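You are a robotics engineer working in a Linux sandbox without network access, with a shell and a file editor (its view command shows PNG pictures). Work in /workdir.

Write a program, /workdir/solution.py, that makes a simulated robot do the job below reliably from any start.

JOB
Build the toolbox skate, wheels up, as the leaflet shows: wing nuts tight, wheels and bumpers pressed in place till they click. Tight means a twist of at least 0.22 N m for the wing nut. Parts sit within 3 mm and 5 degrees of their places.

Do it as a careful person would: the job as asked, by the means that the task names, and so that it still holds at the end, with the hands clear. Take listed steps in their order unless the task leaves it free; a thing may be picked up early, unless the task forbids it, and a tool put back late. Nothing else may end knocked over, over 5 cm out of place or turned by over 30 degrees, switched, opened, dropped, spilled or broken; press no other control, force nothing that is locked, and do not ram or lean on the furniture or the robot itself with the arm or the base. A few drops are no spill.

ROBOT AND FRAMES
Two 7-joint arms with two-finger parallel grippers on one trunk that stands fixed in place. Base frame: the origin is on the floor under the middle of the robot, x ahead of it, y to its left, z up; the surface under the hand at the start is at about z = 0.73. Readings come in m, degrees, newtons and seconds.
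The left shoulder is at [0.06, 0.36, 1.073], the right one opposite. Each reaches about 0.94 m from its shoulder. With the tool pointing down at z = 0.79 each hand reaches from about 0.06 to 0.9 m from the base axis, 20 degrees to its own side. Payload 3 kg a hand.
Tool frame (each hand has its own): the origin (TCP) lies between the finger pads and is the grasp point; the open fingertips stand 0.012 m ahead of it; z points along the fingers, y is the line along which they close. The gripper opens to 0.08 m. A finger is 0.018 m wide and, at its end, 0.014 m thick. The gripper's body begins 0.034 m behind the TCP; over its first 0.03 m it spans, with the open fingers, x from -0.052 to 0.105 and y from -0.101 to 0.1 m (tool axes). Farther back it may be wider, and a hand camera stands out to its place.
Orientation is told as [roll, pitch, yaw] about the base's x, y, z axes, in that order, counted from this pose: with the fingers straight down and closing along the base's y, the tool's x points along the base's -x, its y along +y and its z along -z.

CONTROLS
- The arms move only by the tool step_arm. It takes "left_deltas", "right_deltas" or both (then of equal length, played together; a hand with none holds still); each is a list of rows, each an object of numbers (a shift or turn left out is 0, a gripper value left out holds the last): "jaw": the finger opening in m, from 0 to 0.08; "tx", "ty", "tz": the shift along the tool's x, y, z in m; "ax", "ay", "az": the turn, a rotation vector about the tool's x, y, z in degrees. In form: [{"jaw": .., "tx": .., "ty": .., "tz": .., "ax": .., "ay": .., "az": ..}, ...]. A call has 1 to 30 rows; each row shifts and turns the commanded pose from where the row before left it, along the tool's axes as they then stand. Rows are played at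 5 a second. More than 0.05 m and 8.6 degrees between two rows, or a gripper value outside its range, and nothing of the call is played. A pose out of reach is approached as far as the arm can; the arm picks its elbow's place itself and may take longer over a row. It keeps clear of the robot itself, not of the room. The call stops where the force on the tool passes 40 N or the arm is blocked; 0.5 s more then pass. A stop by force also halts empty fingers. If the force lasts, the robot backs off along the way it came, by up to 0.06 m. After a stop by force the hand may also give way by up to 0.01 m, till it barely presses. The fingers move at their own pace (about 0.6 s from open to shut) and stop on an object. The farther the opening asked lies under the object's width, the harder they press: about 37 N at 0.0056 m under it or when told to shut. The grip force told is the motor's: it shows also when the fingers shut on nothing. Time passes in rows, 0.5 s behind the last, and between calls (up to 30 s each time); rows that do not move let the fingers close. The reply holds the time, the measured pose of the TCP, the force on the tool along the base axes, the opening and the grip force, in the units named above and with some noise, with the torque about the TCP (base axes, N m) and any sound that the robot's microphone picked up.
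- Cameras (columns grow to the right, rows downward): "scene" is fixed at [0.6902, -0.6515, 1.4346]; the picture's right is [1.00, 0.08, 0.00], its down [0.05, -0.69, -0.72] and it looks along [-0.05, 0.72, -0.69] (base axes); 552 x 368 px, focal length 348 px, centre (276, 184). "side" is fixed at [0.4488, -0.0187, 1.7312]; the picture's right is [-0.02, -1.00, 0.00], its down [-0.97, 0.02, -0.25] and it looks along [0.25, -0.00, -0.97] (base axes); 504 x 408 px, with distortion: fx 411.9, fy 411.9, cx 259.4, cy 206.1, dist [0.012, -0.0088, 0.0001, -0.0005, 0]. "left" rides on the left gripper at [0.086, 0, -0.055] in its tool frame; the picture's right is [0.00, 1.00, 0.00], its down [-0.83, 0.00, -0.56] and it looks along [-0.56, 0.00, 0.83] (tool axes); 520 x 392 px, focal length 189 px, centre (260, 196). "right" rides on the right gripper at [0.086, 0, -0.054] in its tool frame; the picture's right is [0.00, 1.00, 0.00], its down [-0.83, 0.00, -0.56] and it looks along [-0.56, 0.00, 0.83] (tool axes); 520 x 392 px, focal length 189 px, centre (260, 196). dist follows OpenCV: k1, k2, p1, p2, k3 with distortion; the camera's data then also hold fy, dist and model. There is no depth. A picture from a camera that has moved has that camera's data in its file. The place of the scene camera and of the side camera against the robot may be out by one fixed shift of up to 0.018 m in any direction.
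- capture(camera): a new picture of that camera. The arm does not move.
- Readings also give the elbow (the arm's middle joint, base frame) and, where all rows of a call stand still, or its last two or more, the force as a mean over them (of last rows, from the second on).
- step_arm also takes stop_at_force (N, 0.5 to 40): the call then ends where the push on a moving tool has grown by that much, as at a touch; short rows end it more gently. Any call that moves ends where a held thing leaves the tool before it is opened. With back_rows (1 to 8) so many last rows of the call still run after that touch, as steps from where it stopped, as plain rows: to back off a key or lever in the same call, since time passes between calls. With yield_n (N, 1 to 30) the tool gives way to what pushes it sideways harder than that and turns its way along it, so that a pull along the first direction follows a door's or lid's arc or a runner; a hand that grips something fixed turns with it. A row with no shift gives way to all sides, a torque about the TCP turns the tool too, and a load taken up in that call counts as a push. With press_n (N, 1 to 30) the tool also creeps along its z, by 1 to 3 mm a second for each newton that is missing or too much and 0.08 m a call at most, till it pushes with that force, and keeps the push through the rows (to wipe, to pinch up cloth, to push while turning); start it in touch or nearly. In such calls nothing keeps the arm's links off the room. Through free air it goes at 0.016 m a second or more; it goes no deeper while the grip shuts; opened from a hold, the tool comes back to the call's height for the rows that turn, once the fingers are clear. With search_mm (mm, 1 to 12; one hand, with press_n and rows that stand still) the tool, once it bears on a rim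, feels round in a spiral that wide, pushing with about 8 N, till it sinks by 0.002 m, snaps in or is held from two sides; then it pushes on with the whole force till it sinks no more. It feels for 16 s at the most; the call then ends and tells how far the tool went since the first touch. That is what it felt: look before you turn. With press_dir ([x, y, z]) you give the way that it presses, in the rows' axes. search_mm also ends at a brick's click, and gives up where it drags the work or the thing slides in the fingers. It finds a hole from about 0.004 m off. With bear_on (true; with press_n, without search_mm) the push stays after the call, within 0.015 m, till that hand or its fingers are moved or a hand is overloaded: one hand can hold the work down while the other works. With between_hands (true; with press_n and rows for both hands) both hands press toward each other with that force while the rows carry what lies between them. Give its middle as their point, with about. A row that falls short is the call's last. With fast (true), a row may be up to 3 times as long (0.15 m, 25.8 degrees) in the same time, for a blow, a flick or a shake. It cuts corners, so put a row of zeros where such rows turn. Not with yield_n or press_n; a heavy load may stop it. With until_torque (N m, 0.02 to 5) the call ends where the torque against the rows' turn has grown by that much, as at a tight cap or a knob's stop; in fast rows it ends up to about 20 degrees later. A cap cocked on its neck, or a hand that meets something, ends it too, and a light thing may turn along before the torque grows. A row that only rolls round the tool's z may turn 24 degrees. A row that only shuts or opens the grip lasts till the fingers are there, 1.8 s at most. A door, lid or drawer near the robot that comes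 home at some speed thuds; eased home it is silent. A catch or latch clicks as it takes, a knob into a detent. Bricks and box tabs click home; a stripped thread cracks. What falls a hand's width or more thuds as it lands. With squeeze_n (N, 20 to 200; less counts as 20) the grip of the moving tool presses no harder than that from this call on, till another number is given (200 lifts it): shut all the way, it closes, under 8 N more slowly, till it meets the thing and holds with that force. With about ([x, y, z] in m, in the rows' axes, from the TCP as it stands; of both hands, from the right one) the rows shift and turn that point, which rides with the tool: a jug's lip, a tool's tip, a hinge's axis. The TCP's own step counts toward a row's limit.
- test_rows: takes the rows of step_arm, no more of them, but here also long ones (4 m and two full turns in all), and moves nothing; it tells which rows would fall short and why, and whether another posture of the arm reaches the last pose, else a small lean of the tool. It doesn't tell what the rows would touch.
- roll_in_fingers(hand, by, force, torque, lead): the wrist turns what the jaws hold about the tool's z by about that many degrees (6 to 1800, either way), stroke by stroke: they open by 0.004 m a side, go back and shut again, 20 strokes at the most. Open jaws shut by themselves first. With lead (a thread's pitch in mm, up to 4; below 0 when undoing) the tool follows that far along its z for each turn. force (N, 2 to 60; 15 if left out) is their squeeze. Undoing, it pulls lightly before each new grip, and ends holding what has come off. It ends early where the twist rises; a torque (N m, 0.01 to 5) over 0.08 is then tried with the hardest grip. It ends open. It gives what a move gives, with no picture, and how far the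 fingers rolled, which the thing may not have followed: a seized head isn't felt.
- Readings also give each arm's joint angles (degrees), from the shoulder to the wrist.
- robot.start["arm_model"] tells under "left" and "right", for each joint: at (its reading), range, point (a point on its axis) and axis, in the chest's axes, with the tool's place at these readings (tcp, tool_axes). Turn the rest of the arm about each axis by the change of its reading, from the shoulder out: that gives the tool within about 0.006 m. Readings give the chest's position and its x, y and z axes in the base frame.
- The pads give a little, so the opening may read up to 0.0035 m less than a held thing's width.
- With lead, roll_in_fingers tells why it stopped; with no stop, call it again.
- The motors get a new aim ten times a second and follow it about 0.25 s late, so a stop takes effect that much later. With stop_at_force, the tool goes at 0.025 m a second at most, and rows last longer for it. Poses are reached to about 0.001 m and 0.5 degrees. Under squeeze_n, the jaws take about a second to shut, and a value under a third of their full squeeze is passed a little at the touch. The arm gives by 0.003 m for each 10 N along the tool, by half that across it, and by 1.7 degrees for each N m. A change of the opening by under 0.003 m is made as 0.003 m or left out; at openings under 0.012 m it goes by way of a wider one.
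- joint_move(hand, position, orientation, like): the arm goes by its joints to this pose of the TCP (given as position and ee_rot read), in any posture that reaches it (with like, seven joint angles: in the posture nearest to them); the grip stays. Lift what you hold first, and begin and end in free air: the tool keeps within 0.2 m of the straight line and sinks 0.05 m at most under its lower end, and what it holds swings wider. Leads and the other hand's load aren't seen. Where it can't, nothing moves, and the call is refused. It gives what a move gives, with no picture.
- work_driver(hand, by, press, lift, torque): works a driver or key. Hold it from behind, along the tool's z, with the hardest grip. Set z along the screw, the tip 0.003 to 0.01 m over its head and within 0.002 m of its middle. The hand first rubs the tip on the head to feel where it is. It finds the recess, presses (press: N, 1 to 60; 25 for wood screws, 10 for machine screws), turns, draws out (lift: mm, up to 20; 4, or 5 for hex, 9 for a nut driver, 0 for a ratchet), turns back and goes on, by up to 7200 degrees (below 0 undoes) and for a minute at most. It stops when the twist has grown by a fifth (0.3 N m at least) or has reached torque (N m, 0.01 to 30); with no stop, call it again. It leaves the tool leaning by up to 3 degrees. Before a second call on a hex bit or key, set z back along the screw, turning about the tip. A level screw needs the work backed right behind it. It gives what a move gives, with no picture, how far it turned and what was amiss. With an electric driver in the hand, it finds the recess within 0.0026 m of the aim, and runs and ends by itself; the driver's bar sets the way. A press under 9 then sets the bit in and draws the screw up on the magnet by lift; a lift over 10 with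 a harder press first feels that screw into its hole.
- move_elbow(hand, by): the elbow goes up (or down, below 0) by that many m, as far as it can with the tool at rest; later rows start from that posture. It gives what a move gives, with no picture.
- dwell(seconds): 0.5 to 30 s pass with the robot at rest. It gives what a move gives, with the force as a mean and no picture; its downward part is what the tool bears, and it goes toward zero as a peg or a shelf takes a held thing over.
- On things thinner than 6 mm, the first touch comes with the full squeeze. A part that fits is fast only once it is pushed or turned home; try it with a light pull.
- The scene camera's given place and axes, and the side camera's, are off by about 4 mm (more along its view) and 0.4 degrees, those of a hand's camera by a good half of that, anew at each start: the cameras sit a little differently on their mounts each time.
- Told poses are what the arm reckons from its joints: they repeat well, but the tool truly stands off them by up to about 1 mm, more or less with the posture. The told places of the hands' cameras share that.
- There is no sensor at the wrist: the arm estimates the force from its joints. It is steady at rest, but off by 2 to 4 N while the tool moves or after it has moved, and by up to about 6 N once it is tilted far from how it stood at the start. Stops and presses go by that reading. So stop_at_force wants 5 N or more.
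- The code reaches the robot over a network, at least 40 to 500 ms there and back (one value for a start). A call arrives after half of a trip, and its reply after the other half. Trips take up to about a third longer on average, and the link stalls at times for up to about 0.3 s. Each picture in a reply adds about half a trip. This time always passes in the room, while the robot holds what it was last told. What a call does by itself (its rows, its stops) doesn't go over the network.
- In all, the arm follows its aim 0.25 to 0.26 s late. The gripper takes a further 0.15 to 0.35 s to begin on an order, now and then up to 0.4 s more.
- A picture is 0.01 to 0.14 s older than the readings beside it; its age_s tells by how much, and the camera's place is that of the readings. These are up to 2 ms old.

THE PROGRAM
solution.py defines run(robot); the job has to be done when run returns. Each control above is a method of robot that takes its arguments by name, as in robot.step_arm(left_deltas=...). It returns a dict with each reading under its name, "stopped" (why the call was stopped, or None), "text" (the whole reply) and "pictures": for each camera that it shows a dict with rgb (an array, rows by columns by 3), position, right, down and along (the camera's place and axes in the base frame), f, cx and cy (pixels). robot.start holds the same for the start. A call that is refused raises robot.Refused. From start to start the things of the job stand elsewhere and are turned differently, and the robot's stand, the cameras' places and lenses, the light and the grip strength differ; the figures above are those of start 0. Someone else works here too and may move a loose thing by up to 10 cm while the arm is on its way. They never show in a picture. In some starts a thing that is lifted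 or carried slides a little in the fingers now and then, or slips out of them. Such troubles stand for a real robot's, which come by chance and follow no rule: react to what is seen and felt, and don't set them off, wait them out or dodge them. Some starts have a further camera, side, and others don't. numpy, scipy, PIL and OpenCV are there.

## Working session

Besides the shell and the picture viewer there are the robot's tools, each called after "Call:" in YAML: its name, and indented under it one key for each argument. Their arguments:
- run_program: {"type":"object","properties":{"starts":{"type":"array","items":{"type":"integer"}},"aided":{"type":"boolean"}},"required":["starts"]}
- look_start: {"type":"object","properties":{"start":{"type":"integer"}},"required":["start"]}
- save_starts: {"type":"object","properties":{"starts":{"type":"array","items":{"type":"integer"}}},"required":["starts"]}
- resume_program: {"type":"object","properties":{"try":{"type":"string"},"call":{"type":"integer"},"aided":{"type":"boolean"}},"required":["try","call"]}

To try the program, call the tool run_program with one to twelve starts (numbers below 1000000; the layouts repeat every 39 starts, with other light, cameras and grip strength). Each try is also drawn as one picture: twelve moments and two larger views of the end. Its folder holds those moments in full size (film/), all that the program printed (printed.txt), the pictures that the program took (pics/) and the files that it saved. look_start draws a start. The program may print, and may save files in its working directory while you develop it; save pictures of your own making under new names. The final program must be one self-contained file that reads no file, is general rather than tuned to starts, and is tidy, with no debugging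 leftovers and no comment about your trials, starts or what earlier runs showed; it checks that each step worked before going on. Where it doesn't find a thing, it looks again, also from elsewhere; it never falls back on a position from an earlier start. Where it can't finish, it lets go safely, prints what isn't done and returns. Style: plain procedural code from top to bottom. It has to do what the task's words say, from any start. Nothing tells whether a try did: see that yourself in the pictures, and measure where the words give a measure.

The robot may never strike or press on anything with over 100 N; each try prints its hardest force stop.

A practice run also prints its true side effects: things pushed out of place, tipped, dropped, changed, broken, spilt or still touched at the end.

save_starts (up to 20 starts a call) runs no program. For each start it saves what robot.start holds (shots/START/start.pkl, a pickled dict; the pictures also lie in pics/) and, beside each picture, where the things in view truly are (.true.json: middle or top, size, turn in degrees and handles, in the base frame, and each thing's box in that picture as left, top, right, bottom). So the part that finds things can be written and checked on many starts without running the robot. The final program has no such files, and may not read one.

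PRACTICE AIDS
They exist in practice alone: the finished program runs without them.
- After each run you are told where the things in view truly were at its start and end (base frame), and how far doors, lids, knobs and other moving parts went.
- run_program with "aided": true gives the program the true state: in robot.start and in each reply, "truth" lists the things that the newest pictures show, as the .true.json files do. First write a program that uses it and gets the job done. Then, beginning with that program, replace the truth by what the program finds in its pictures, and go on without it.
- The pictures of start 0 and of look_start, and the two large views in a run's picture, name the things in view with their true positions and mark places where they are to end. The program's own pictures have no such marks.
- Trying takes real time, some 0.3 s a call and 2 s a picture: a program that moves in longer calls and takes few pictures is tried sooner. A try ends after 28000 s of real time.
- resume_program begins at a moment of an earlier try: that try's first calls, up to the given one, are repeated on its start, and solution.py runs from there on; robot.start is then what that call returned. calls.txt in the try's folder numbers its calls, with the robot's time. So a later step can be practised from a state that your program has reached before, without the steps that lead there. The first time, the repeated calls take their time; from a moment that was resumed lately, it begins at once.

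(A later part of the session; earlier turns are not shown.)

```bash
cd /workdir; wc -l src/*.py; cat w/build.sh; cat src/a_shapes.py src/b_vision.py
```

```text
  209 src/a_shapes.py
  254 src/b_vision.py
  258 src/c_find.py
  115 src/d_room.py
  329 src/e_move.py
  243 src/f_plan.py
  354 src/g_handle.py
   64 src/h_run.py
 1826 total
#!/bin/bash
# build.sh tail-files...
cd /workdir; cat src/[a-y]_*.py > solution.py
for f in "$@"; do cat $f >> solution.py; done
python3 -m py_compile solution.py && wc -l solution.py
"""Builds the toolbox skate in the leaflet's order: forks, wing nuts, wheels, corner bumpers.

The parts are found by fitting their outlines to the pictures of the hand cameras. Each is taken with
a grip that also suits its place on the deck; where there is none, it is set down and taken afresh.
Poses are 4 x 4 matrices in the base frame. Lengths are in m, but the parts' dimensions are in mm.
"""
from itertools import combinations

import cv2
import numpy as np
from scipy.spatial import ConvexHull
from scipy.spatial.transform import Rotation

MM = 0.001
TABLE = 0.73
DECK_TOP = TABLE + 8 * MM
HANDS = ("left", "right")
KINDS = ("fork", "wing nut", "wheel", "bumper")
inv = np.linalg.inv
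norm = np.linalg.norm

# What is known of the robot and the room; filled in as the job goes on.
state = {}


class Failed(Exception):
    """A step did not work; it may be tried again."""


# ---------------------------------------------------------------- poses

def frame(position=(0, 0, 0), roll=0, pitch=0, yaw=0):
    pose = np.eye(4)
    pose[:3, :3] = Rotation.from_euler("xyz", [roll, pitch, yaw], degrees=True).as_matrix()
    pose[:3, 3] = position
    return pose


def twist(shift_and_turn):
    pose = np.eye(4)
    pose[:3, :3] = cv2.Rodrigues(np.array(shift_and_turn[3:6], float))[0]
    pose[:3, 3] = shift_and_turn[:3]
    return pose


def shifted(pose, shift):
    pose = pose.copy()
    pose[..., :3, 3] += shift
    return pose


def raised(pose, height):
    return shifted(pose, (0, 0, height))


def apply(pose, points):
    return points @ pose[:3, :3].T + pose[:3, 3]


def distance(a, b):
    return norm(a[..., :3, 3] - b[..., :3, 3], axis=-1)


def angle(a, b):
    trace = (a[..., :3, :3] * b[..., :3, :3]).sum((-1, -2))
    return np.degrees(np.arccos(np.clip((trace - 1) / 2, -1, 1)))


def yaw_of(pose):
    return np.degrees(np.arctan2(pose[1, 0], pose[0, 0]))


def tilt_of(poses):
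    """How far the z axis is from pointing up (degrees)."""
    return np.degrees(np.arccos(np.clip(poses[..., 2, 2], -1, 1)))


def unit(vectors):
    return vectors / np.maximum(norm(vectors, axis=-1, keepdims=True), 1e-12)


DOWN = frame(pitch=180)


# ---------------------------------------------------------------- shapes

def box(x, y, z):
    return np.array([(i, j, k) for i in x for j in y for k in z], float)


def prism(outline, y):
    return np.array([(x, j, z) for x, z in outline for j in y], float)


def ring(radius, z, centre=(0, 0), n=24):
    a = np.arange(n) * 2 * np.pi / n
    return np.c_[centre[0] + radius * np.cos(a), centre[1] + radius * np.sin(a), np.full(n, z)]


def lathe(profile, centre=(0, 0), n=24):
    return np.vstack([ring(radius, z, centre, n) for radius, z in profile])


def shape(solids, marks=(), step=1.5):
    """A body of convex solids, with its edges sampled. Marks are (closed line, normal's z) on its faces."""
    solids = [np.array(corners, float) * MM for corners in solids]
    edges, planes = [], []
    for corners in solids:
        hull = ConvexHull(corners)
        planes.append(np.unique(hull.equations.round(6), axis=0))
        for i, triangle in enumerate(hull.simplices):
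            for k, j in enumerate(hull.neighbors[i]):
                first, second = hull.equations[i, :3], hull.equations[j, :3]
                if j > i and first @ second < 0.9999:
                    edges.append((*corners[np.delete(triangle, k)], first, second, first @ second < 0.7))
    for line, up in marks:
        line = np.array(line, float) * MM
        edges += [(a, b, (0, 0, up), (0, 0, up), True) for a, b in zip(line, np.roll(line, 1, axis=0))]
    samples = []
    for a, b, first, second, sharp in edges:
        length = norm(b - a) / (step * MM)
        n = max(1, round(length))
        samples += [np.r_[a + (b - a) * (i + 0.5) / n, unit(b - a), first, second, sharp, length / n]
                    for i in range(n)]
    samples = np.array(samples)
    touched = sum((samples[:, :3] @ p[:, :3].T + p[:, 3]).max(1) < 0.05 * MM for p in planes)
    corners = np.vstack(solids)
    return dict(solids=solids, planes=planes, samples=samples[touched < 2], corners=corners,
                middle=(corners.min(0) + corners.max(0)) / 2)


def fork_shape():
    """Origin: under the axle, at the locating hole; x points away from the tail."""
    solids = [box((-72, 20), (-18, 18), (0, 3.5))]
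    for side in (1, -1):
        cheek = (side * 14.8, side * 18)
        solids.append(prism([(-20, 3.5), (20, 3.5), (15, 30.5), (-15, 30.5)], cheek))
        for k in (1, -1):
            prong = [(15, 30.5), (11, 43), (7, 43), (4.5, 39.8), (4.5, 30.5)]
            solids.append(prism([(k * x, z) for x, z in prong], cheek))
    return shape(solids, [(ring(4.55, z, (x, 0), 16), up) for x in (0, -58) for z, up in ((3.5, 1), (0, -1))], 2)


def nut_shape():
    """Origin: the middle of the foot; the wings lie along x."""
    wing = [(8.4, 0.6), (17.4, 11.4), (16.9, 18.4), (12.25, 18.6), (6.1, 9)]
    solids = [lathe([(8.3, 0), (8.3, 9.5)])] + [prism([(k * x, z) for x, z in wing], (-1.55, 1.55)) for k in (1, -1)]
    return shape(solids, [(ring(4.4, 9.5, n=16), 1), (ring(4.4, 0, n=16), -1)], 1.2)


def wheel_shape():
    """Origin: the middle; the axle lies along z."""
    tread = [(22 + 3 * np.cos(a), k * (8 + 3 * np.sin(a))) for a in np.radians([0, 30, 60, 90]) for k in (1, -1)]
    solids = [lathe(tread, n=48), lathe([(3.75, -20), (3.75, 20)], n=12)]
    return shape(solids, [(ring(17.7, k * 11.2, n=36), k) for k in (1, -1)], 2.5)


def bumper_shape():
    """Origin: the middle of the foot."""
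    body = lathe([(14, 0), (17, 2.6), (17, 11.6), (14, 14)], n=48)
    return shape([body], [(ring(5.35, 14, n=16), 1), (ring(5.35, 0, n=16), -1)], 2)


def deck_shape():
    """Origin: the middle of the top; the long side lies along y."""
    corners = [(i, j) for i in (1, -1) for j in (1, -1)]
    solids = [np.vstack([lathe([(12, 0), (12, -4)], (63 * i, 158 * j)) for i, j in corners])]
    for i, j in corners:
        for x, y, radius, height in ((41, 55, 4, 13.5), (41, 113, 3.5, 8.3), (63, 158, 5, 12.3)):
            solids.append(lathe([(radius, 0), (radius, height - 1), (radius - 1, height)], (i * x, j * y), 12))
    return shape(solids, step=2.5)


def leaflet_shape():
    """Origin: the middle of the lower edge; x runs up the sheet. The marks are its panels and a dark drawing."""
    panels = [(8, 139, -201, -49.5), (8, 139, 101, 201), (139, 269, -201, -101), (139, 269, 0, 101), (37, 93, -192, -58)]
    marks = [([(a, c, 0), (b, c, 0), (b, d, 0), (a, d, 0)], 1) for a, b, c, d in panels]
    return shape([box((0, 299), (-210, 210), (-1, 0))], marks, 6)


SHAPES = {
    "fork": fork_shape(),
    "wing nut": nut_shape(),
    "wheel": wheel_shape(),
    "bumper": bumper_shape(),
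    "deck": deck_shape(),
    "tray": shape([box((-28, 28), (-130, 130), (0, 5))]
                  + [box((16 * k, 28 * k), (-130, 130), (5, 12)) for k in (1, -1)], step=5),
    "leaflet": leaflet_shape(),
}


def resting(kind, roll=0, pitch=0, height=0):
    """The pose of a part that rests, turned like this, on the table at the base frame's origin."""
    pose = frame(roll=roll, pitch=pitch)
    middle = apply(pose, SHAPES[kind]["middle"])
    lowest = apply(pose, SHAPES[kind]["corners"])[:, 2].min()
    return shifted(pose, (-middle[0], -middle[1], TABLE + height * MM - lowest))


def middle_of(kind, pose):
    return apply(pose, SHAPES[kind]["middle"])


def finger_solids(opening):
    """The two fingers in the tool frame, in m."""
    finger = np.vstack([box((-9.5, 9.5), (0, 14), [12]), box((-10.5, 10.5), (0, 16), [-9]),
                        box((-13, 13), (0, 28), [-36])]) * MM
    return [(finger + (0, opening / 2, 0)) * (1, k, 1) for k in (1, -1)]


# ---------------------------------------------------------------- pictures

def told_camera(picture):
    u, _, v = np.linalg.svd(np.array([picture["right"], picture["down"], picture["along"]]).T)
    pose = np.eye(4)
    pose[:3, :3], pose[:3, 3] = u @ v, picture["position"]
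    return pose


def camera(view):
    return view["told"] @ state["mount error"][view["hand"]]


def to_pixels(view, points):
    """Points in the camera's frame as (column, row)."""
    return view["centre"] + view["f"] * points[..., :2] / np.maximum(points[..., 2:], 0.005)


def project(view, points):
    return to_pixels(view, apply(inv(camera(view)), points))


def pixel_values(image, pixels):
    """The image at these pixels; zero outside it."""
    columns = np.clip(np.rint(pixels[..., 0]), -1, image.shape[1]).astype(int)
    rows = np.clip(np.rint(pixels[..., 1]), -1, image.shape[0]).astype(int)
    inside = (columns >= 0) & (columns < image.shape[1]) & (rows >= 0) & (rows < image.shape[0])
    return image[rows * inside, columns * inside] * inside


def silhouette(view, solids, margin=0):
    """The pixels that convex solids (base frame) cover."""
    mask = np.zeros(view["lab"].shape[:2], np.uint8)
    to_camera = inv(camera(view))
    for corners in solids:
        corners = apply(to_camera, corners)
        if corners[:, 2].min() > 0.01:
            outline = cv2.convexHull(np.rint(to_pixels(view, corners) * 8).astype(np.int32))
            cv2.fillConvexPoly(mask, outline, 1, shift=3)
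    return cv2.dilate(mask, disc(margin)) > 0


def disc(radius):
    size = 2 * int(round(radius)) + 1
    return cv2.getStructuringElement(cv2.MORPH_ELLIPSE, (size, size))


def solids_at(kind, pose):
    return [apply(pose, corners) for corners in SHAPES[kind]["solids"]]


def make_view(picture, hand, opening):
    """Prepares a picture: its colours, how strong its edges are in 12 directions, and its unhidden part."""
    rgb = picture["rgb"].astype(np.float32)
    lab = cv2.GaussianBlur(cv2.cvtColor(rgb / 255, cv2.COLOR_RGB2Lab), (0, 0), 0.6)
    log = np.log(cv2.GaussianBlur(rgb, (0, 0), 0.8) + 4)
    across = cv2.Sobel(lab, cv2.CV_32F, 1, 0) / 4
    down = cv2.Sobel(lab, cv2.CV_32F, 0, 1) / 4
    grain = np.median(np.sqrt((across ** 2 + down ** 2).sum(2)))
    slopes = [norm(across * np.float32(np.cos(a)) + down * np.float32(np.sin(a)), axis=2)
              for a in np.arange(12) * np.pi / 12]
    edges = [(255 * np.maximum(slopes[i] - slopes[i - 6], 0) / (slopes[i] + slopes[i - 6] + 3 * grain + 1)).astype(np.uint8)
             for i in range(12)]
    told = told_camera(picture)
    view = dict(hand=hand, told=told, tool=told @ inv(state["mount"][hand]), f=picture["f"], lab=lab, grain=grain,
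                centre=np.array([picture["cx"], picture["cy"]]) - 0.5, edges=np.array(edges),
                warm=log[..., 0] - log[..., 2], red=log[..., 0] - log[..., 1], light=log.mean(2), opening=opening)
    mask_hand(view)
    return view


def mask_hand(view):
    palm = box((-21, 21), (-102, 102), (-34.5, -60)) * MM
    solids = [apply(view["tool"], corners) for corners in finger_solids(view["opening"]) + [palm]]
    view["clear"] = ~silhouette(view, solids, 2 if view["hand"] in state["calibrated"] else 12)
    view["clear"][:4] = view["clear"][:, :4] = view["clear"][:, -4:] = False


def add_colours(view):
    """Marks the pixels that have each kind's colour, judged against the table's own."""
    warm, red, deck_light = state["table colour"][view["hand"]]
    plain = (abs(view["warm"] - warm - 0.025) < 0.08) & (abs(view["red"] - red) < 0.06) & view["clear"]
    small = cv2.resize(np.dstack([plain * (view["warm"] - warm), plain]), None, fx=0.125, fy=0.125,
                       interpolation=cv2.INTER_AREA)
    drift = cv2.resize(cv2.GaussianBlur(small, (0, 0), 5), plain.shape[::-1])
    warm = view["warm"] - warm - drift[..., 0] / (drift[..., 1] + 0.05)
    red = view["red"] - red
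    orange = (warm > 0.45) & (red > 0.45)
    yellow = (red < 0.4) & (warm > 2.5 * red)
    steel = (warm < -0.08) & (warm > -0.5) & (abs(red + 0.03) < 0.12) & (view["light"] > deck_light + 0.2)
    view["colour"] = {"fork": steel, "wing nut": yellow & (warm > 0.28), "wheel": orange, "bumper": yellow & (warm > 0.5),
                      "tray": (warm > 0.25) & ~orange,
                      "table": (warm > -0.07) & (warm < 0.25) & (abs(red) < 0.12)}


def hiding(view, things):
    """A copy of the view without the pixels that these (kind, pose) cover."""
    solids = [corners for kind, pose in things for corners in solids_at(kind, pose)]
    return dict(view, clear=view["clear"] & ~silhouette(view, solids, 2))


# ---------------------------------------------------------------- fitting outlines

def visible_edges(kind, eye):
    """The edge samples of a shape that are seen from a point in its frame: points, directions, weights."""
    samples = SHAPES[kind]["samples"]
    sight = eye - samples[:, :3]
    first, second = (sight * samples[:, 6:9]).sum(1) > 0, (sight * samples[:, 9:12]).sum(1) > 0
    samples = samples[(first != second) | (first & (samples[:, 12] > 0))]
    for planes in SHAPES[kind]["planes"]:
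        depth = samples[:, :3] @ planes[:, :3].T + planes[:, 3] + 0.15 * MM
        rate = (eye - samples[:, :3]) @ planes[:, :3].T
        crossing = -depth / np.where(abs(rate) < 1e-12, 1e-12, rate)
        samples = samples[np.where(rate < 0, crossing, 0).max(1) >= np.where(rate >= 0, crossing, 1).min(1)]
    return samples[:, :3], samples[:, 3:6], samples[:, 13]


def outline(view, kind, pose):
    """The edges that the view should show: model points, pixels, normals in the picture, weights."""
    to_camera = inv(camera(view)) @ pose
    points, directions, weights = visible_edges(kind, inv(to_camera)[:3, 3])
    in_camera = apply(to_camera, points)
    pixels = to_pixels(view, in_camera)
    along = to_pixels(view, apply(to_camera, points + directions * 0.1 * MM)) - pixels
    weights = weights * np.minimum(norm(along, axis=1) * in_camera[:, 2] / (view["f"] * 0.1 * MM), 1)
    ahead = in_camera[:, 2] > 0.02
    return points[ahead], pixels[ahead], unit(along[ahead, ::-1] * (-1, 1)), weights[ahead]


def direction_bins(normals):
    return np.rint(np.arctan2(normals[:, 1], normals[:, 0]) * 12 / np.pi).astype(int) % 12


def nearest_edges(view, pixels, normals, reach):
    """How far along each normal the picture's own edge lies, and how sure that is."""
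    steps = np.arange(-reach - 1, reach + 1.01, 0.5)
    along = normals[:, ::-1] * (-1, 1)
    profile = 0
    for aside in (-0.8, 0, 0.8):
        at = (pixels[:, None] + steps[:, None] * normals[:, None] + aside * along[:, None]).astype(np.float32)
        profile = profile + cv2.remap(view["lab"], at[..., 0], at[..., 1], cv2.INTER_CUBIC,
                                      borderMode=cv2.BORDER_REPLICATE) / 3
    slope, steps = norm(profile[:, 2:] - profile[:, :-2], axis=2), steps[1:-1]
    peaks = (slope[:, 1:-1] >= slope[:, :-2]) & (slope[:, 1:-1] > slope[:, 2:])
    merit = peaks * np.sqrt(slope[:, 1:-1]) * np.exp(-0.5 * (steps[1:-1] / (0.6 * reach)) ** 2)
    best, each = merit.argmax(1) + 1, np.arange(len(merit))
    a, b, c = slope[each, best - 1], slope[each, best], slope[each, best + 1]
    offsets = steps[best] + 0.25 * (a - c) / np.minimum(a - 2 * b + c, -1e-6)
    return offsets, peaks.any(1) * b ** 2 / (b ** 2 + (2 + view["grain"]) ** 2)


def fit(kind, start, views, spread, reaches=(4, 3, 2, 2, 1.5), axes=np.eye(4)):
    """Moves a shape till its edges meet those of the views.

    Spread tells how far it may be off: three shifts (mm) along and three turns (degrees) about the axes.
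    With six more values the mount of the views' camera is corrected as well.
    """
    spread = np.maximum(spread, 0.01) * np.resize([MM] * 3 + [np.pi / 180] * 3, len(spread))
    pivot = shifted(axes, middle_of(kind, start) - axes[:3, 3])
    local = inv(pivot) @ start
    hand = views[0]["hand"]
    mount = state["mount error"][hand]
    x = np.zeros(len(spread))
    nudges = np.vstack([np.zeros(len(x)), np.eye(len(x)) * 1e-5])
    for reach in reaches:
        poses = np.array([pivot @ twist(x + nudge) @ local for nudge in nudges])
        mounts = np.array([inv(twist((x + nudge)[6:])) @ twist(x[6:]) if len(x) > 6 else np.eye(4) for nudge in nudges])
        rates, offsets, weights = [], [], []
        for view in views:
            points, pixels, normals, weight = outline(view, kind, poses[0])
            seen = pixel_values(view["clear"], pixels)
            if seen.any():
                offset, sure = nearest_edges(view, pixels[seen], normals[seen], reach)
                moved = np.array([to_pixels(view, apply(m, points[seen])) for m in mounts @ inv(camera(view)) @ poses])
                rates.append(((moved[1:] - moved[0]) * normals[seen]).sum(2).T / 1e-5)
                offsets.append(offset)
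                weights.append(weight[seen] * sure)
        if not rates:
            break
        rates, offsets, weights = np.vstack(rates), np.concatenate(offsets), np.concatenate(weights)
        change = np.zeros(len(x))
        for _ in range(6):
            weighted = rates.T * weights / (1 + ((offsets - rates @ change) * 3 / reach) ** 2) ** 2
            change = np.linalg.solve(weighted @ rates + np.diag(spread ** -2), weighted @ offsets - x / spread ** 2)
        x = x + change
        if len(x) > 6:
            state["mount error"][hand] = mount @ twist(x[6:])
    return pivot @ twist(x) @ local


def edge_support(view, kind, pose):
    """How well the view shows the shape's edges there (0 to 1), and the share of them that it can show."""
    _, pixels, normals, weights = outline(view, kind, pose)
    seen = pixel_values(view["clear"], pixels)
    if not seen.any():
        return 0.0, 0.0
    pixels, normals = pixels[seen], normals[seen]
    offsets, _ = nearest_edges(view, pixels, normals, 2)
    at = np.clip(np.rint(pixels + offsets[:, None] * normals).astype(int), 0, np.array(view["clear"].shape[::-1]) - 1)
    strength = view["edges"][direction_bins(normals), at[:, 1], at[:, 0]]
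    support = np.minimum(strength / 100, 1) / (1 + (offsets / 1.1) ** 4)
    return np.average(support, weights=weights[seen] + 1e-9), weights[seen].sum() / (weights.sum() + 1e-9)


def colour_support(view, kind, pose):
    """How well the shape's silhouette there agrees with a patch of the kind's colour (0 to 1)."""
    body = silhouette(view, solids_at(kind, pose))
    colour = view["colour"][kind]
    inner = body & view["clear"]
    if not inner.any():
        return 0.0
    near, far = (cv2.dilate(body.astype(np.uint8), disc(radius)) > 0 for radius in (2, 5))
    rim = far & ~near & view["clear"]
    filled = min(colour[inner].mean() / (0.48 if kind in ("wheel", "fork") else 0.75), 1)
    return filled * (1 - colour[rim].sum() / max(rim.sum(), 1))


def support(kind, pose, views, coloured=True):
    """How surely the views show the shape there (0 to 1); zero if they show too little of the place."""
    total = weight = 0
    for view in views:
        edges, share = edge_support(view, kind, pose)
        if share > 0.25:
            total += share * edges * (np.sqrt(colour_support(view, kind, pose)) if coloured else 1)
            weight += share
    return total / weight if weight > 0.3 else 0.0


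def match(kind, poses, views, radius, step, plane=np.eye(3)[:2]):
    """Slides each pose over a patch of a plane and gives its best place, the best matches first."""
    ticks = np.arange(-radius, radius + 1e-6, step) * MM
    shifts = np.array([(x, y) for x in ticks for y in ticks]) @ plane
    found = []
    for view in views:
        if "soft edges" not in view:
            soft = [cv2.GaussianBlur(cv2.dilate(np.minimum(edge, 150), disc(1)), (0, 0), 0.8) for edge in view["edges"]]
            view["soft edges"] = np.array(soft)
    for pose in poses:
        total, weight = np.zeros(len(shifts)), np.zeros(len(shifts))
        for view in views:
            points, _, normals, weights = outline(view, kind, pose)
            some = slice(0, None, 1 + len(points) // 120)
            to_camera = inv(camera(view))
            moved = apply(to_camera @ pose, points[some]) + (shifts @ to_camera[:3, :3].T)[:, None]
            at = np.clip(np.rint(to_pixels(view, moved)), 0, np.array(view["clear"].shape[::-1]) - 1).astype(int)
            seen = view["clear"][at[..., 1], at[..., 0]]
            weights = weights[some] / (weights[some].sum() + 1e-9)
            total += (view["soft edges"][direction_bins(normals[some]), at[..., 1], at[..., 0]] * seen) @ weights
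            weight += seen @ weights
        scores = total / (weight + 0.15 * len(views))
        found.append((scores.max(), shifted(pose, shifts[scores.argmax()])))
    return [pose for _, pose in sorted(found, key=lambda item: -item[0])]
```

```bash
cd /workdir; cat src/c_find.py src/d_room.py
```

```text
# ---------------------------------------------------------------- finding things

SURE = 0.46
CELL = 2.5 * MM
GRID = np.stack(np.meshgrid(np.arange(0.05, 1.2, CELL), np.arange(-1.0, 1.0, CELL), indexing="ij"), -1)
CORNERS = [(1, 1), (1, -1), (-1, 1), (-1, -1)]

# The places on the deck, far ones first.
FORK_PLACES = [frame((41 * MM * i, 113 * MM * j, 0), yaw=90 * j) for i, j in CORNERS]
PLACES = {
    "fork": FORK_PLACES,
    "wing nut": [place @ frame((-58 * MM, 0, 3.5 * MM)) for place in FORK_PLACES],
    "wheel": [place @ frame((0, 0, 34.6 * MM), roll=90) for place in FORK_PLACES],
    "bumper": [frame((63 * MM * i, 158 * MM * j, 0)) for i, j in CORNERS],
}

# How a loose part may rest: its pose, and the turns about the vertical that make it look different.
RESTS = {
    "fork": [(resting("fork"), range(0, 360, 8))],
    "wing nut": [(resting("wing nut"), range(0, 180, 12))],
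    "wheel": [(resting("wheel"), [0]), (resting("wheel", height=6), [0]),
              (resting("wheel", pitch=13), range(0, 360, 45)), (resting("wheel", pitch=26), range(0, 360, 30)),
              (resting("wheel", pitch=90), range(0, 180, 12)), (resting("wheel", pitch=90, height=5), range(0, 180, 12))],
    "bumper": [(resting("bumper"), [0])],
}

# The turns under which a part looks the same, and turns that cover all ways to lie.
SPINS = np.array([frame(yaw=yaw) for yaw in range(0, 360, 15)])
SYMMETRIES = {"fork": SPINS[:1], "wing nut": SPINS[::12], "bumper": SPINS,
              "wheel": np.vstack([SPINS, frame(roll=180) @ SPINS])}
TUMBLES = np.vstack([frame(pitch=np.degrees(np.arccos(z)), yaw=137.5 * i) @ SPINS
                     for i, z in enumerate(np.linspace(1, -1, 150))])

# The size of a part's patch of colour (mm), and the kinds that have such a colour too.
PATCH = {"fork": 16, "wing nut": 6, "wheel": 16, "bumper": 9}
ALIKE = {"fork": ("fork", "wheel"), "wing nut": ("wing nut", "bumper"), "wheel": ("wheel",),
         "bumper": ("wing nut", "bumper")}


def from_above(views, images, height):
    """The mean of the views' images on a level plane, near views counting most, and where any shows it."""
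    points = np.dstack([GRID, np.full(GRID.shape[:2], height)]).astype(np.float32)
    total = weight = 0
    for view, image in zip(views, images):
        in_camera = apply(inv(camera(view)).astype(np.float32), points)
        pixels = to_pixels(view, in_camera)
        share = pixel_values(view["clear"], pixels) * (in_camera[..., 2] > 0.03) / (in_camera ** 2).sum(2)
        total = total + share * pixel_values(image, pixels)
        weight = weight + share
    return (total / np.maximum(weight, 1e-6)).astype(np.float32), weight > 0


def in_frame(pose):
    """The grid's cells as x and y along a level thing's own axes."""
    ahead = unit(pose[:2, 1] @ [[0, -1], [1, 0]])
    offset = GRID - pose[:2, 3]
    return offset @ ahead, offset @ (-ahead[1], ahead[0])


def smooth(image, radius):
    return cv2.GaussianBlur(image, (0, 0), radius * MM / CELL)


def peaks(image, count, apart, floor):
    image, found = image.copy(), []
    while len(found) < count and image.max() > floor:
        found.append(GRID[np.unravel_index(image.argmax(), image.shape)])
        image[norm(GRID - found[-1], axis=2) < apart * MM] = floor
    return found


def best_fit(kind, poses, views, radius, step, spread, tries=3, coloured=True):
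    """The support and the pose of the best fit that starts from the best matches of these poses."""
    fits = [fit(kind, pose, views, spread) for pose in match(kind, poses, views, radius, step)[:tries]]
    return max(((support(kind, pose, views, coloured), pose) for pose in fits), key=lambda item: item[0])


def find_deck(views):
    """The deck is a dark oblong of its size with a brighter border all round."""
    light, seen = from_above(views, [view["light"] - np.median(view["light"]) for view in views], DECK_TOP)
    dark = cv2.blur(light, (110, 40))
    sides = [np.roll(cv2.blur(light, (90, 8)), k * 42, 0) for k in (1, -1)]
    sides += [np.roll(cv2.blur(light, (8, 40)), k * 80, 1) for k in (1, -1)]
    contrast = (np.mean(sides, axis=0) + np.min(sides, axis=0) - 2 * dark) * seen
    best = (0, None)
    for x, y in peaks(contrast, 3, 120, 0.2):
        poses = [frame((x, y, DECK_TOP), yaw=yaw) for yaw in range(-30, 31, 3)]
        best = max(best, best_fit("deck", poses, views, 40, 4, (10, 10, 0, 0, 0, 3), 1, False), key=lambda item: item[0])
    return best[1] if best[0] > 0.3 else None


def learn_table_colour(views):
    """Notes the table's colour round the deck, and the deck's brightness, in this hand's camera."""
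    x, y = in_frame(state["deck"])
    on_deck = (abs(x) < 0.07) & (abs(y) < 0.16)
    around = (abs(y) < 0.33) & (x < 0.1) & (x > -0.25) & ((abs(x) > 0.09) | (abs(y) > 0.185))
    colour = []
    for name, where in (("warm", around), ("red", around), ("light", on_deck)):
        image, seen = from_above(views, [view[name] for view in views], TABLE)
        colour.append(np.median(image[where & seen]))
    state["table colour"][views[0]["hand"]] = colour


def map_table(views):
    """Notes which cells show bare table, and how far the table goes."""
    bare, _ = from_above(views, [view["colour"]["table"] for view in views], TABLE)
    bare = (bare > 0.4) & (abs(GRID - state["deck"][:2, 3] + (0.05, 0)) < (0.42, 0.75)).all(2)
    _, labels, sizes, _ = cv2.connectedComponentsWithStats(cv2.erode(bare.astype(np.uint8), disc(3)))
    cells = np.argwhere(labels == 1 + sizes[1:, cv2.CC_STAT_AREA].argmax())[:, ::-1].astype(np.int32)
    state["table"] = cv2.fillConvexPoly(np.zeros(bare.shape, np.uint8), cv2.convexHull(cells), 1) > 0
    state["bare"] = bare


def map_clutter():
    """Whatever lies on the table besides the things of the job."""
    state["clutter"] = np.zeros(GRID.shape[:2], bool)
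    known = (make_room(things_about())["heights"] > TABLE + 1 * MM).astype(np.uint8)
    other = state["table"] & ~state["bare"] & (cv2.dilate(known, disc(12)) == 0)
    state["clutter"] = cv2.dilate(cv2.morphologyEx(other.astype(np.uint8), cv2.MORPH_OPEN, disc(1)), disc(2)) > 0


def calibrate(views):
    """Corrects the mount of a hand's camera by making its views of the deck agree."""
    for reaches in ((8, 6, 5, 4), (4, 3, 2, 2, 1.5)):
        state["deck"] = fit("deck", state["deck"], views, (10, 10, 0.05, 0, 0, 2, 3, 3, 3, 0.4, 0.4, 0.4), reaches)
    state["calibrated"].add(views[0]["hand"])
    for view in views:
        mask_hand(view)


def find_tray(views):
    wood, _ = from_above(views, [view["colour"]["tray"] for view in views], TABLE + 8 * MM)
    wood[norm(GRID - state["deck"][:2, 3], axis=2) > 0.35] = 0
    best = (0, None)
    for x, y in peaks(cv2.blur(wood, (104, 26)), 1, 100, 0.2):
        poses = [frame((x, y, TABLE), yaw=yaw) for yaw in range(-30, 31, 2)]
        best = best_fit("tray", poses, views, 36, 3, (10, 10, 0, 0, 0, 3), 2, False)
    return best[1] if best[0] > 0.2 else None


def find_leaflet(views):
    """The leaflet leans back behind the deck, about square to it."""
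    behind = state["deck"] @ frame((0.25, 0, -2 * MM))
    poses = [behind @ frame((x, y, 0), pitch=-60, yaw=yaw)
             for x in (-0.03, 0.03) for y in (-0.06, 0, 0.06) for yaw in np.arange(-6, 6.1, 1.5)]
    near = sorted(views, key=lambda view: -edge_support(view, "leaflet", behind @ frame(pitch=-60))[1])[:4]
    score, pose = best_fit("leaflet", poses, near, 30, 3, (10, 10, 0, 0, 1, 2), 6, False)
    return pose if score > 0.2 else None


def nearest_views(views, point, count):
    """The views that show a point largest."""
    showing = [view for view in views if pixel_values(view["clear"], project(view, point))
               and apply(inv(camera(view)), point)[2] > 0.03]
    return sorted(showing, key=lambda view: norm(camera(view)[:3, 3] - point))[:count]


def mounted_parts():
    return [(kind, state["deck"] @ PLACES[kind][i]) for kind in KINDS for i in state["mounted"][kind]]


def known_parts(without=None):
    return mounted_parts() + [(part["kind"], part["pose"]) for part in state["loose"] if part is not without]


def missing(kind):
    """How many parts of a kind are not accounted for."""
    held = state["held"] is not None and state["held"]["kind"] == kind
    return 4 - held - sum(other == kind for other, _ in known_parts())


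def unexplained(kind, views):
    """The views without the known parts that could be taken for this kind."""
    alike = [(other, pose) for other, pose in known_parts() if other in ALIKE[kind]]
    return [hiding(view, alike) for view in views]


def colour_spots(kind, views, count, around=None):
    """Points on the table where the views show a patch of the kind's colour and size, the clearest first."""
    height = middle_of(kind, RESTS[kind][0][0])[2] if kind != "fork" else TABLE + 8 * MM
    evidence = from_above(views, [view["colour"][kind] for view in views], height)[0] * state["table"]
    evidence = smooth(evidence, PATCH[kind]) - 0.8 * smooth(evidence, 2.2 * PATCH[kind])
    evidence[~state["table"] | (norm(GRID - state["deck"][:2, 3], axis=2) > 0.66)] = 0
    if state["leaflet"] is not None:
        x, y = in_frame(state["leaflet"])
        evidence[(x > 0) & (abs(y) < 0.21)] = 0
    if around is not None:
        evidence[norm(GRID - around[:2], axis=2) > 0.22] = 0
    return [np.r_[spot, height] for spot in peaks(evidence, count, 2.6 * PATCH[kind], 0.04)]


def fit_resting(kind, views, spot):
    """The support and the pose of a part that rests in a usual way near a spot."""
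    near = nearest_views(views, spot, 3)
    if not near:
        return 0.0, None
    poses = [frame(spot * (1, 1, 0), yaw=yaw) @ pose for pose, yaws in RESTS[kind] for yaw in yaws]
    radius, step = {"fork": (27, 3), "wing nut": (6, 1.5), "wheel": (12, 2), "bumper": (6, 2)}[kind]
    return best_fit(kind, poses, near, radius, step, (6, 6, 3, 8, 8, 8) if kind == "wheel" else (6, 6, 0.3, 0.3, 0.3, 10))


def colour_volume(kind, views, spot):
    """A cube of cells over a spot, with the share of the views that show the kind's colour at each."""
    ticks = np.arange(-48, 48) * 2 * MM
    cells = np.stack(np.meshgrid(spot[0] + ticks, spot[1] + ticks, TABLE + 0.04 + ticks, indexing="ij"), -1)
    volume = 0
    for view in views:
        colour = cv2.GaussianBlur(view["colour"][kind].astype(np.float32), (0, 0), 1.2)
        volume = volume + pixel_values(np.where(view["clear"], colour, 0.4), project(view, cells)) / len(views)
    return cells, (volume * (cells[..., 2] > TABLE - 2 * MM)).astype(np.float32)


def fit_tumbled(kind, views, spot):
    """The support and the pose of a part that may lie in any way near a spot, from near views of several sides."""
    cells, volume = colour_volume(kind, views, spot)
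    points = SHAPES[kind]["samples"][:, :3]
    points = points[norm(points[:, :2], axis=1) > 17 * MM] if kind == "wheel" else points
    points = points[np.linspace(0, len(points) - 1, 70).astype(int)]
    pivot, size = points.mean(0), np.ptp(points, axis=0).max()
    near = norm(cells[..., :2] - spot[:2], axis=3) < 0.4 * size + 0.012
    weights = np.maximum(volume * near - 0.75 * volume[near].max(), 0) + 1e-12
    centre = np.array([np.average(index, weights=weights) for index in np.indices(volume.shape)])
    ticks = np.arange(-8, 9, 2) if kind == "fork" else np.arange(-3, 4)
    shifts = np.rint(box(ticks, ticks, ticks[1:-1]) + centre).astype(int)
    strides = np.array(volume.strides) // volume.itemsize
    turns = TUMBLES[::24] if kind in ("wheel", "bumper") else TUMBLES
    found = []
    for turn in turns:
        offsets = np.rint(apply(turn, points - pivot) / (2 * MM)).astype(int)
        scores = volume.take(offsets @ strides + (shifts @ strides)[:, None], mode="clip").mean(1)
        at = cells[0, 0, 0] + shifts[scores.argmax()] * 2 * MM
        found.append((scores.max(), shifted(turn @ frame(-pivot), at)))
    starts = []
    for _, pose in sorted(found, key=lambda item: -item[0])[:400]:
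        if len(starts) < 14 and all(angle(pose @ SYMMETRIES[kind], other).min() > 22 for other in starts):
            starts.append(pose)
    fits = [fit(kind, pose, views, (5, 5, 5, 12, 12, 12), (8, 6, 4, 3, 2, 2, 1.5)) for pose in starts]
    return max(((support(kind, pose, views), pose) for pose in fits), key=lambda item: item[0])


def add_part(kind, score, pose):
    """Notes a loose part, unless there is a known one in its place."""
    apart = [norm(middle_of(kind, pose) - middle_of(other, at)) - (0.025 if other == kind == "fork" else 0.014)
             for other, at in known_parts() if other in ALIKE[kind]]
    if missing(kind) > 0 and min(apart, default=1) > 0:
        state["loose"].append(dict(kind=kind, pose=pose, score=score))
        state["clutter"] &= norm(GRID - middle_of(kind, pose)[:2], axis=2) > 0.03 + 2 * PATCH[kind] * MM


def list_parts(kind, views):
    """Notes the loose parts of a kind that the views show resting in a usual way."""
    views = unexplained(kind, views)
    found = [fit_resting(kind, views, spot) for spot in colour_spots(kind, views, 30 if kind == "wing nut" else 16)]
    for score, pose in sorted(found, key=lambda item: -item[0]):
        if score > 0.35:
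            add_part(kind, score, pose)


# ---------------------------------------------------------------- reach and clearance

UPPER_ARM, FOREARM, FOREARM_BEND = 0.3266, 0.3928, np.radians(12.1)
WRIST_BACK, WRIST_ASIDE, LINK_RADIUS = 0.207, 0.088, 0.058
FULL_STRETCH = 0.716

# The hand's body as boxes in the tool frame (mm): palm, side box, camera in three steps, its rod, flange.
BODY = [((-21, 21), (-102, 102), (-100, -34)), ((-52, -21), (-18, 18), (-82, -43)),
        ((74, 91), (-15, 15), (-76, -44)), ((91, 100), (-15, 15), (-78, -52)), ((100, 109), (-15, 15), (-78, -61)),
        ((21, 90), (-8, 8), (-90, -58)), ((-62, 62), (-62, 62), (-160, -105))]


def posture(hand, poses):
    """For tool poses, with the elbow up: the arm's stretch, its last three joint angles, points on its links."""
    shoulder = state["shoulder"][hand]
    z = poses[:, :3, 2]
    back = poses[:, :3, 3] - WRIST_BACK * z
    forearm = unit(back - shoulder)
    for _ in range(6):
        outward = unit(forearm - z * (forearm * z).sum(1, keepdims=True))
        wrist = back - WRIST_ASIDE * outward
        stretch = norm(wrist - shoulder, axis=1)
        line = unit(wrist - shoulder)
        across = unit(np.cross((0, 0, 1), line))
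        cosine = (stretch ** 2 + FOREARM ** 2 - UPPER_ARM ** 2) / (2 * stretch * FOREARM)
        dip = (np.arccos(np.clip(cosine, -1, 1)) + FOREARM_BEND)[:, None]
        forearm = line * np.cos(dip) + np.cross(across, line) * np.sin(dip)
    hinge = np.cross(outward, z)
    roll = np.arctan2((np.cross(across, hinge) * forearm).sum(1), (across * hinge).sum(1))
    bend = np.arccos(np.clip((forearm * z).sum(1), -1, 1))
    spin = np.arctan2(-(poses[:, :3, 1] * outward).sum(1), -(poses[:, :3, 0] * outward).sum(1))
    spin = np.degrees(spin) * state["spin sense"][hand]
    lowest = np.mean(state["spin range"][hand]) - 180
    links = np.stack([back, wrist, wrist + 0.07 * hinge, wrist - 0.07 * hinge, wrist - 0.12 * forearm,
                      wrist - 0.24 * forearm], 1)
    return stretch, np.degrees(roll), np.degrees(bend), (spin - lowest) % 360 + lowest, links


def strain(hand, poses):
    """What these tool poses cost the arm; infinite where it can't take them."""
    stretch, roll, bend, spin, _ = posture(hand, poses)
    low, high = state["spin range"][hand]
    spare = np.minimum(spin - low, high - spin)
    able = (stretch < FULL_STRETCH) & (stretch > 0.27) & (abs(roll) < 115) & (bend > 14) & (bend < 170) & (spare > 7)
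    cost = ((np.maximum(stretch - 0.68, 0) / 0.02) ** 2 + np.maximum(abs(roll) - 45, 0) / 40 + np.maximum(30 - bend, 0) / 15
            + np.maximum(25 - spare, 0) / 15)
    return np.where(able, cost, np.inf)


def things_about(without=None):
    things = [(name, state[name]) for name in ("deck", "tray", "leaflet") if state[name] is not None]
    return things + known_parts(without)


def make_room(things):
    """What the hands must keep off: a map of heights, and points on the things' edges."""
    heights = np.where(state["clutter"], TABLE + 35 * MM, TABLE).astype(np.float32)
    rim = state["clutter"] & (cv2.erode(state["clutter"].astype(np.uint8), disc(1)) == 0)
    points = [np.c_[GRID[rim], heights[rim]][::2]]
    for kind, pose in things:
        samples = SHAPES[kind]["samples"]
        placed = apply(pose, samples[:, :3])
        points.append(placed[np.unique(np.rint(placed / (4 * MM)), axis=0, return_index=True)[1]])
        for corners, planes in zip(solids_at(kind, pose), SHAPES[kind]["planes"]):
            planes = planes @ inv(pose)
            (i, j), (k, m) = cell_of(corners.min(0)), cell_of(corners.max(0)) + 1
            rise = np.where(abs(planes[:, 2]) < 1e-6, 1e-6, planes[:, 2])
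            level = -(GRID[i:k, j:m] @ planes[:, :2].T + planes[:, 3]) / rise
            top, bottom = np.where(rise > 0, level, np.inf).min(2), np.where(rise < 0, level, -np.inf).max(2)
            heights[i:k, j:m] = np.maximum(heights[i:k, j:m], np.where(top >= bottom, top, 0))
    return dict(heights=heights, points=np.vstack(points).astype(np.float32))


def cell_of(points):
    return np.clip(np.rint((points[..., :2] - GRID[0, 0]) / CELL).astype(int), 0, np.array(GRID.shape[:2]) - 1)


def height_over(room, points):
    cells = cell_of(points)
    return points[..., 2] - room["heights"][cells[..., 0], cells[..., 1]]


def box_gaps(boxes, points):
    """The least distance of the points from each box; below zero inside."""
    outside = abs(points[:, None] - boxes.mean(2)) - np.diff(boxes)[..., 0] / 2
    return (norm(np.maximum(outside, 0), axis=2) + np.minimum(outside.max(2), 0)).min(0, initial=1)


def hand_boxes(opening, held=None):
    """The hand as boxes in the tool frame (m): four for the fingers, then its body and what it holds."""
    half = opening / 2 / MM
    fingers = [((-x, x), sorted((k * half, k * (half + thick))), z) for k in (1, -1)
               for x, thick, z in ((9, 14, (-9, 12)), (12, 24, (-34, -9)))]
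    boxes = np.array(fingers + BODY) * MM
    if held is not None:
        corners = apply(inv(held["grip"]), SHAPES[held["kind"]]["corners"])
        boxes = np.vstack([boxes, [np.c_[corners.min(0), corners.max(0)]]])
    return boxes


def clearance(hand, poses, boxes, room):
    """The room left round hand and arm at each tool pose (m), less what their outline may be off by."""
    corners = np.array([box(*sides) for sides in boxes])
    links = posture(hand, poses)[4]
    gaps = []
    for pose, centres in zip(poses, links):
        near = room["points"][norm(room["points"] - pose[:3, 3], axis=1) < 0.22]
        beside = box_gaps(boxes, apply(inv(pose), near))
        above = height_over(room, apply(pose, corners)).min(1)
        arm = min(norm(room["points"][::3, None] - centres, axis=2).min(), height_over(room, centres).min())
        gaps.append(min(beside[:4].min(), 5 * above[:4].min(), beside[4:].min() - 2 * MM, above[4:].min() - 2 * MM,
                        arm - LINK_RADIUS - 5 * MM))
    return np.array(gaps)
```

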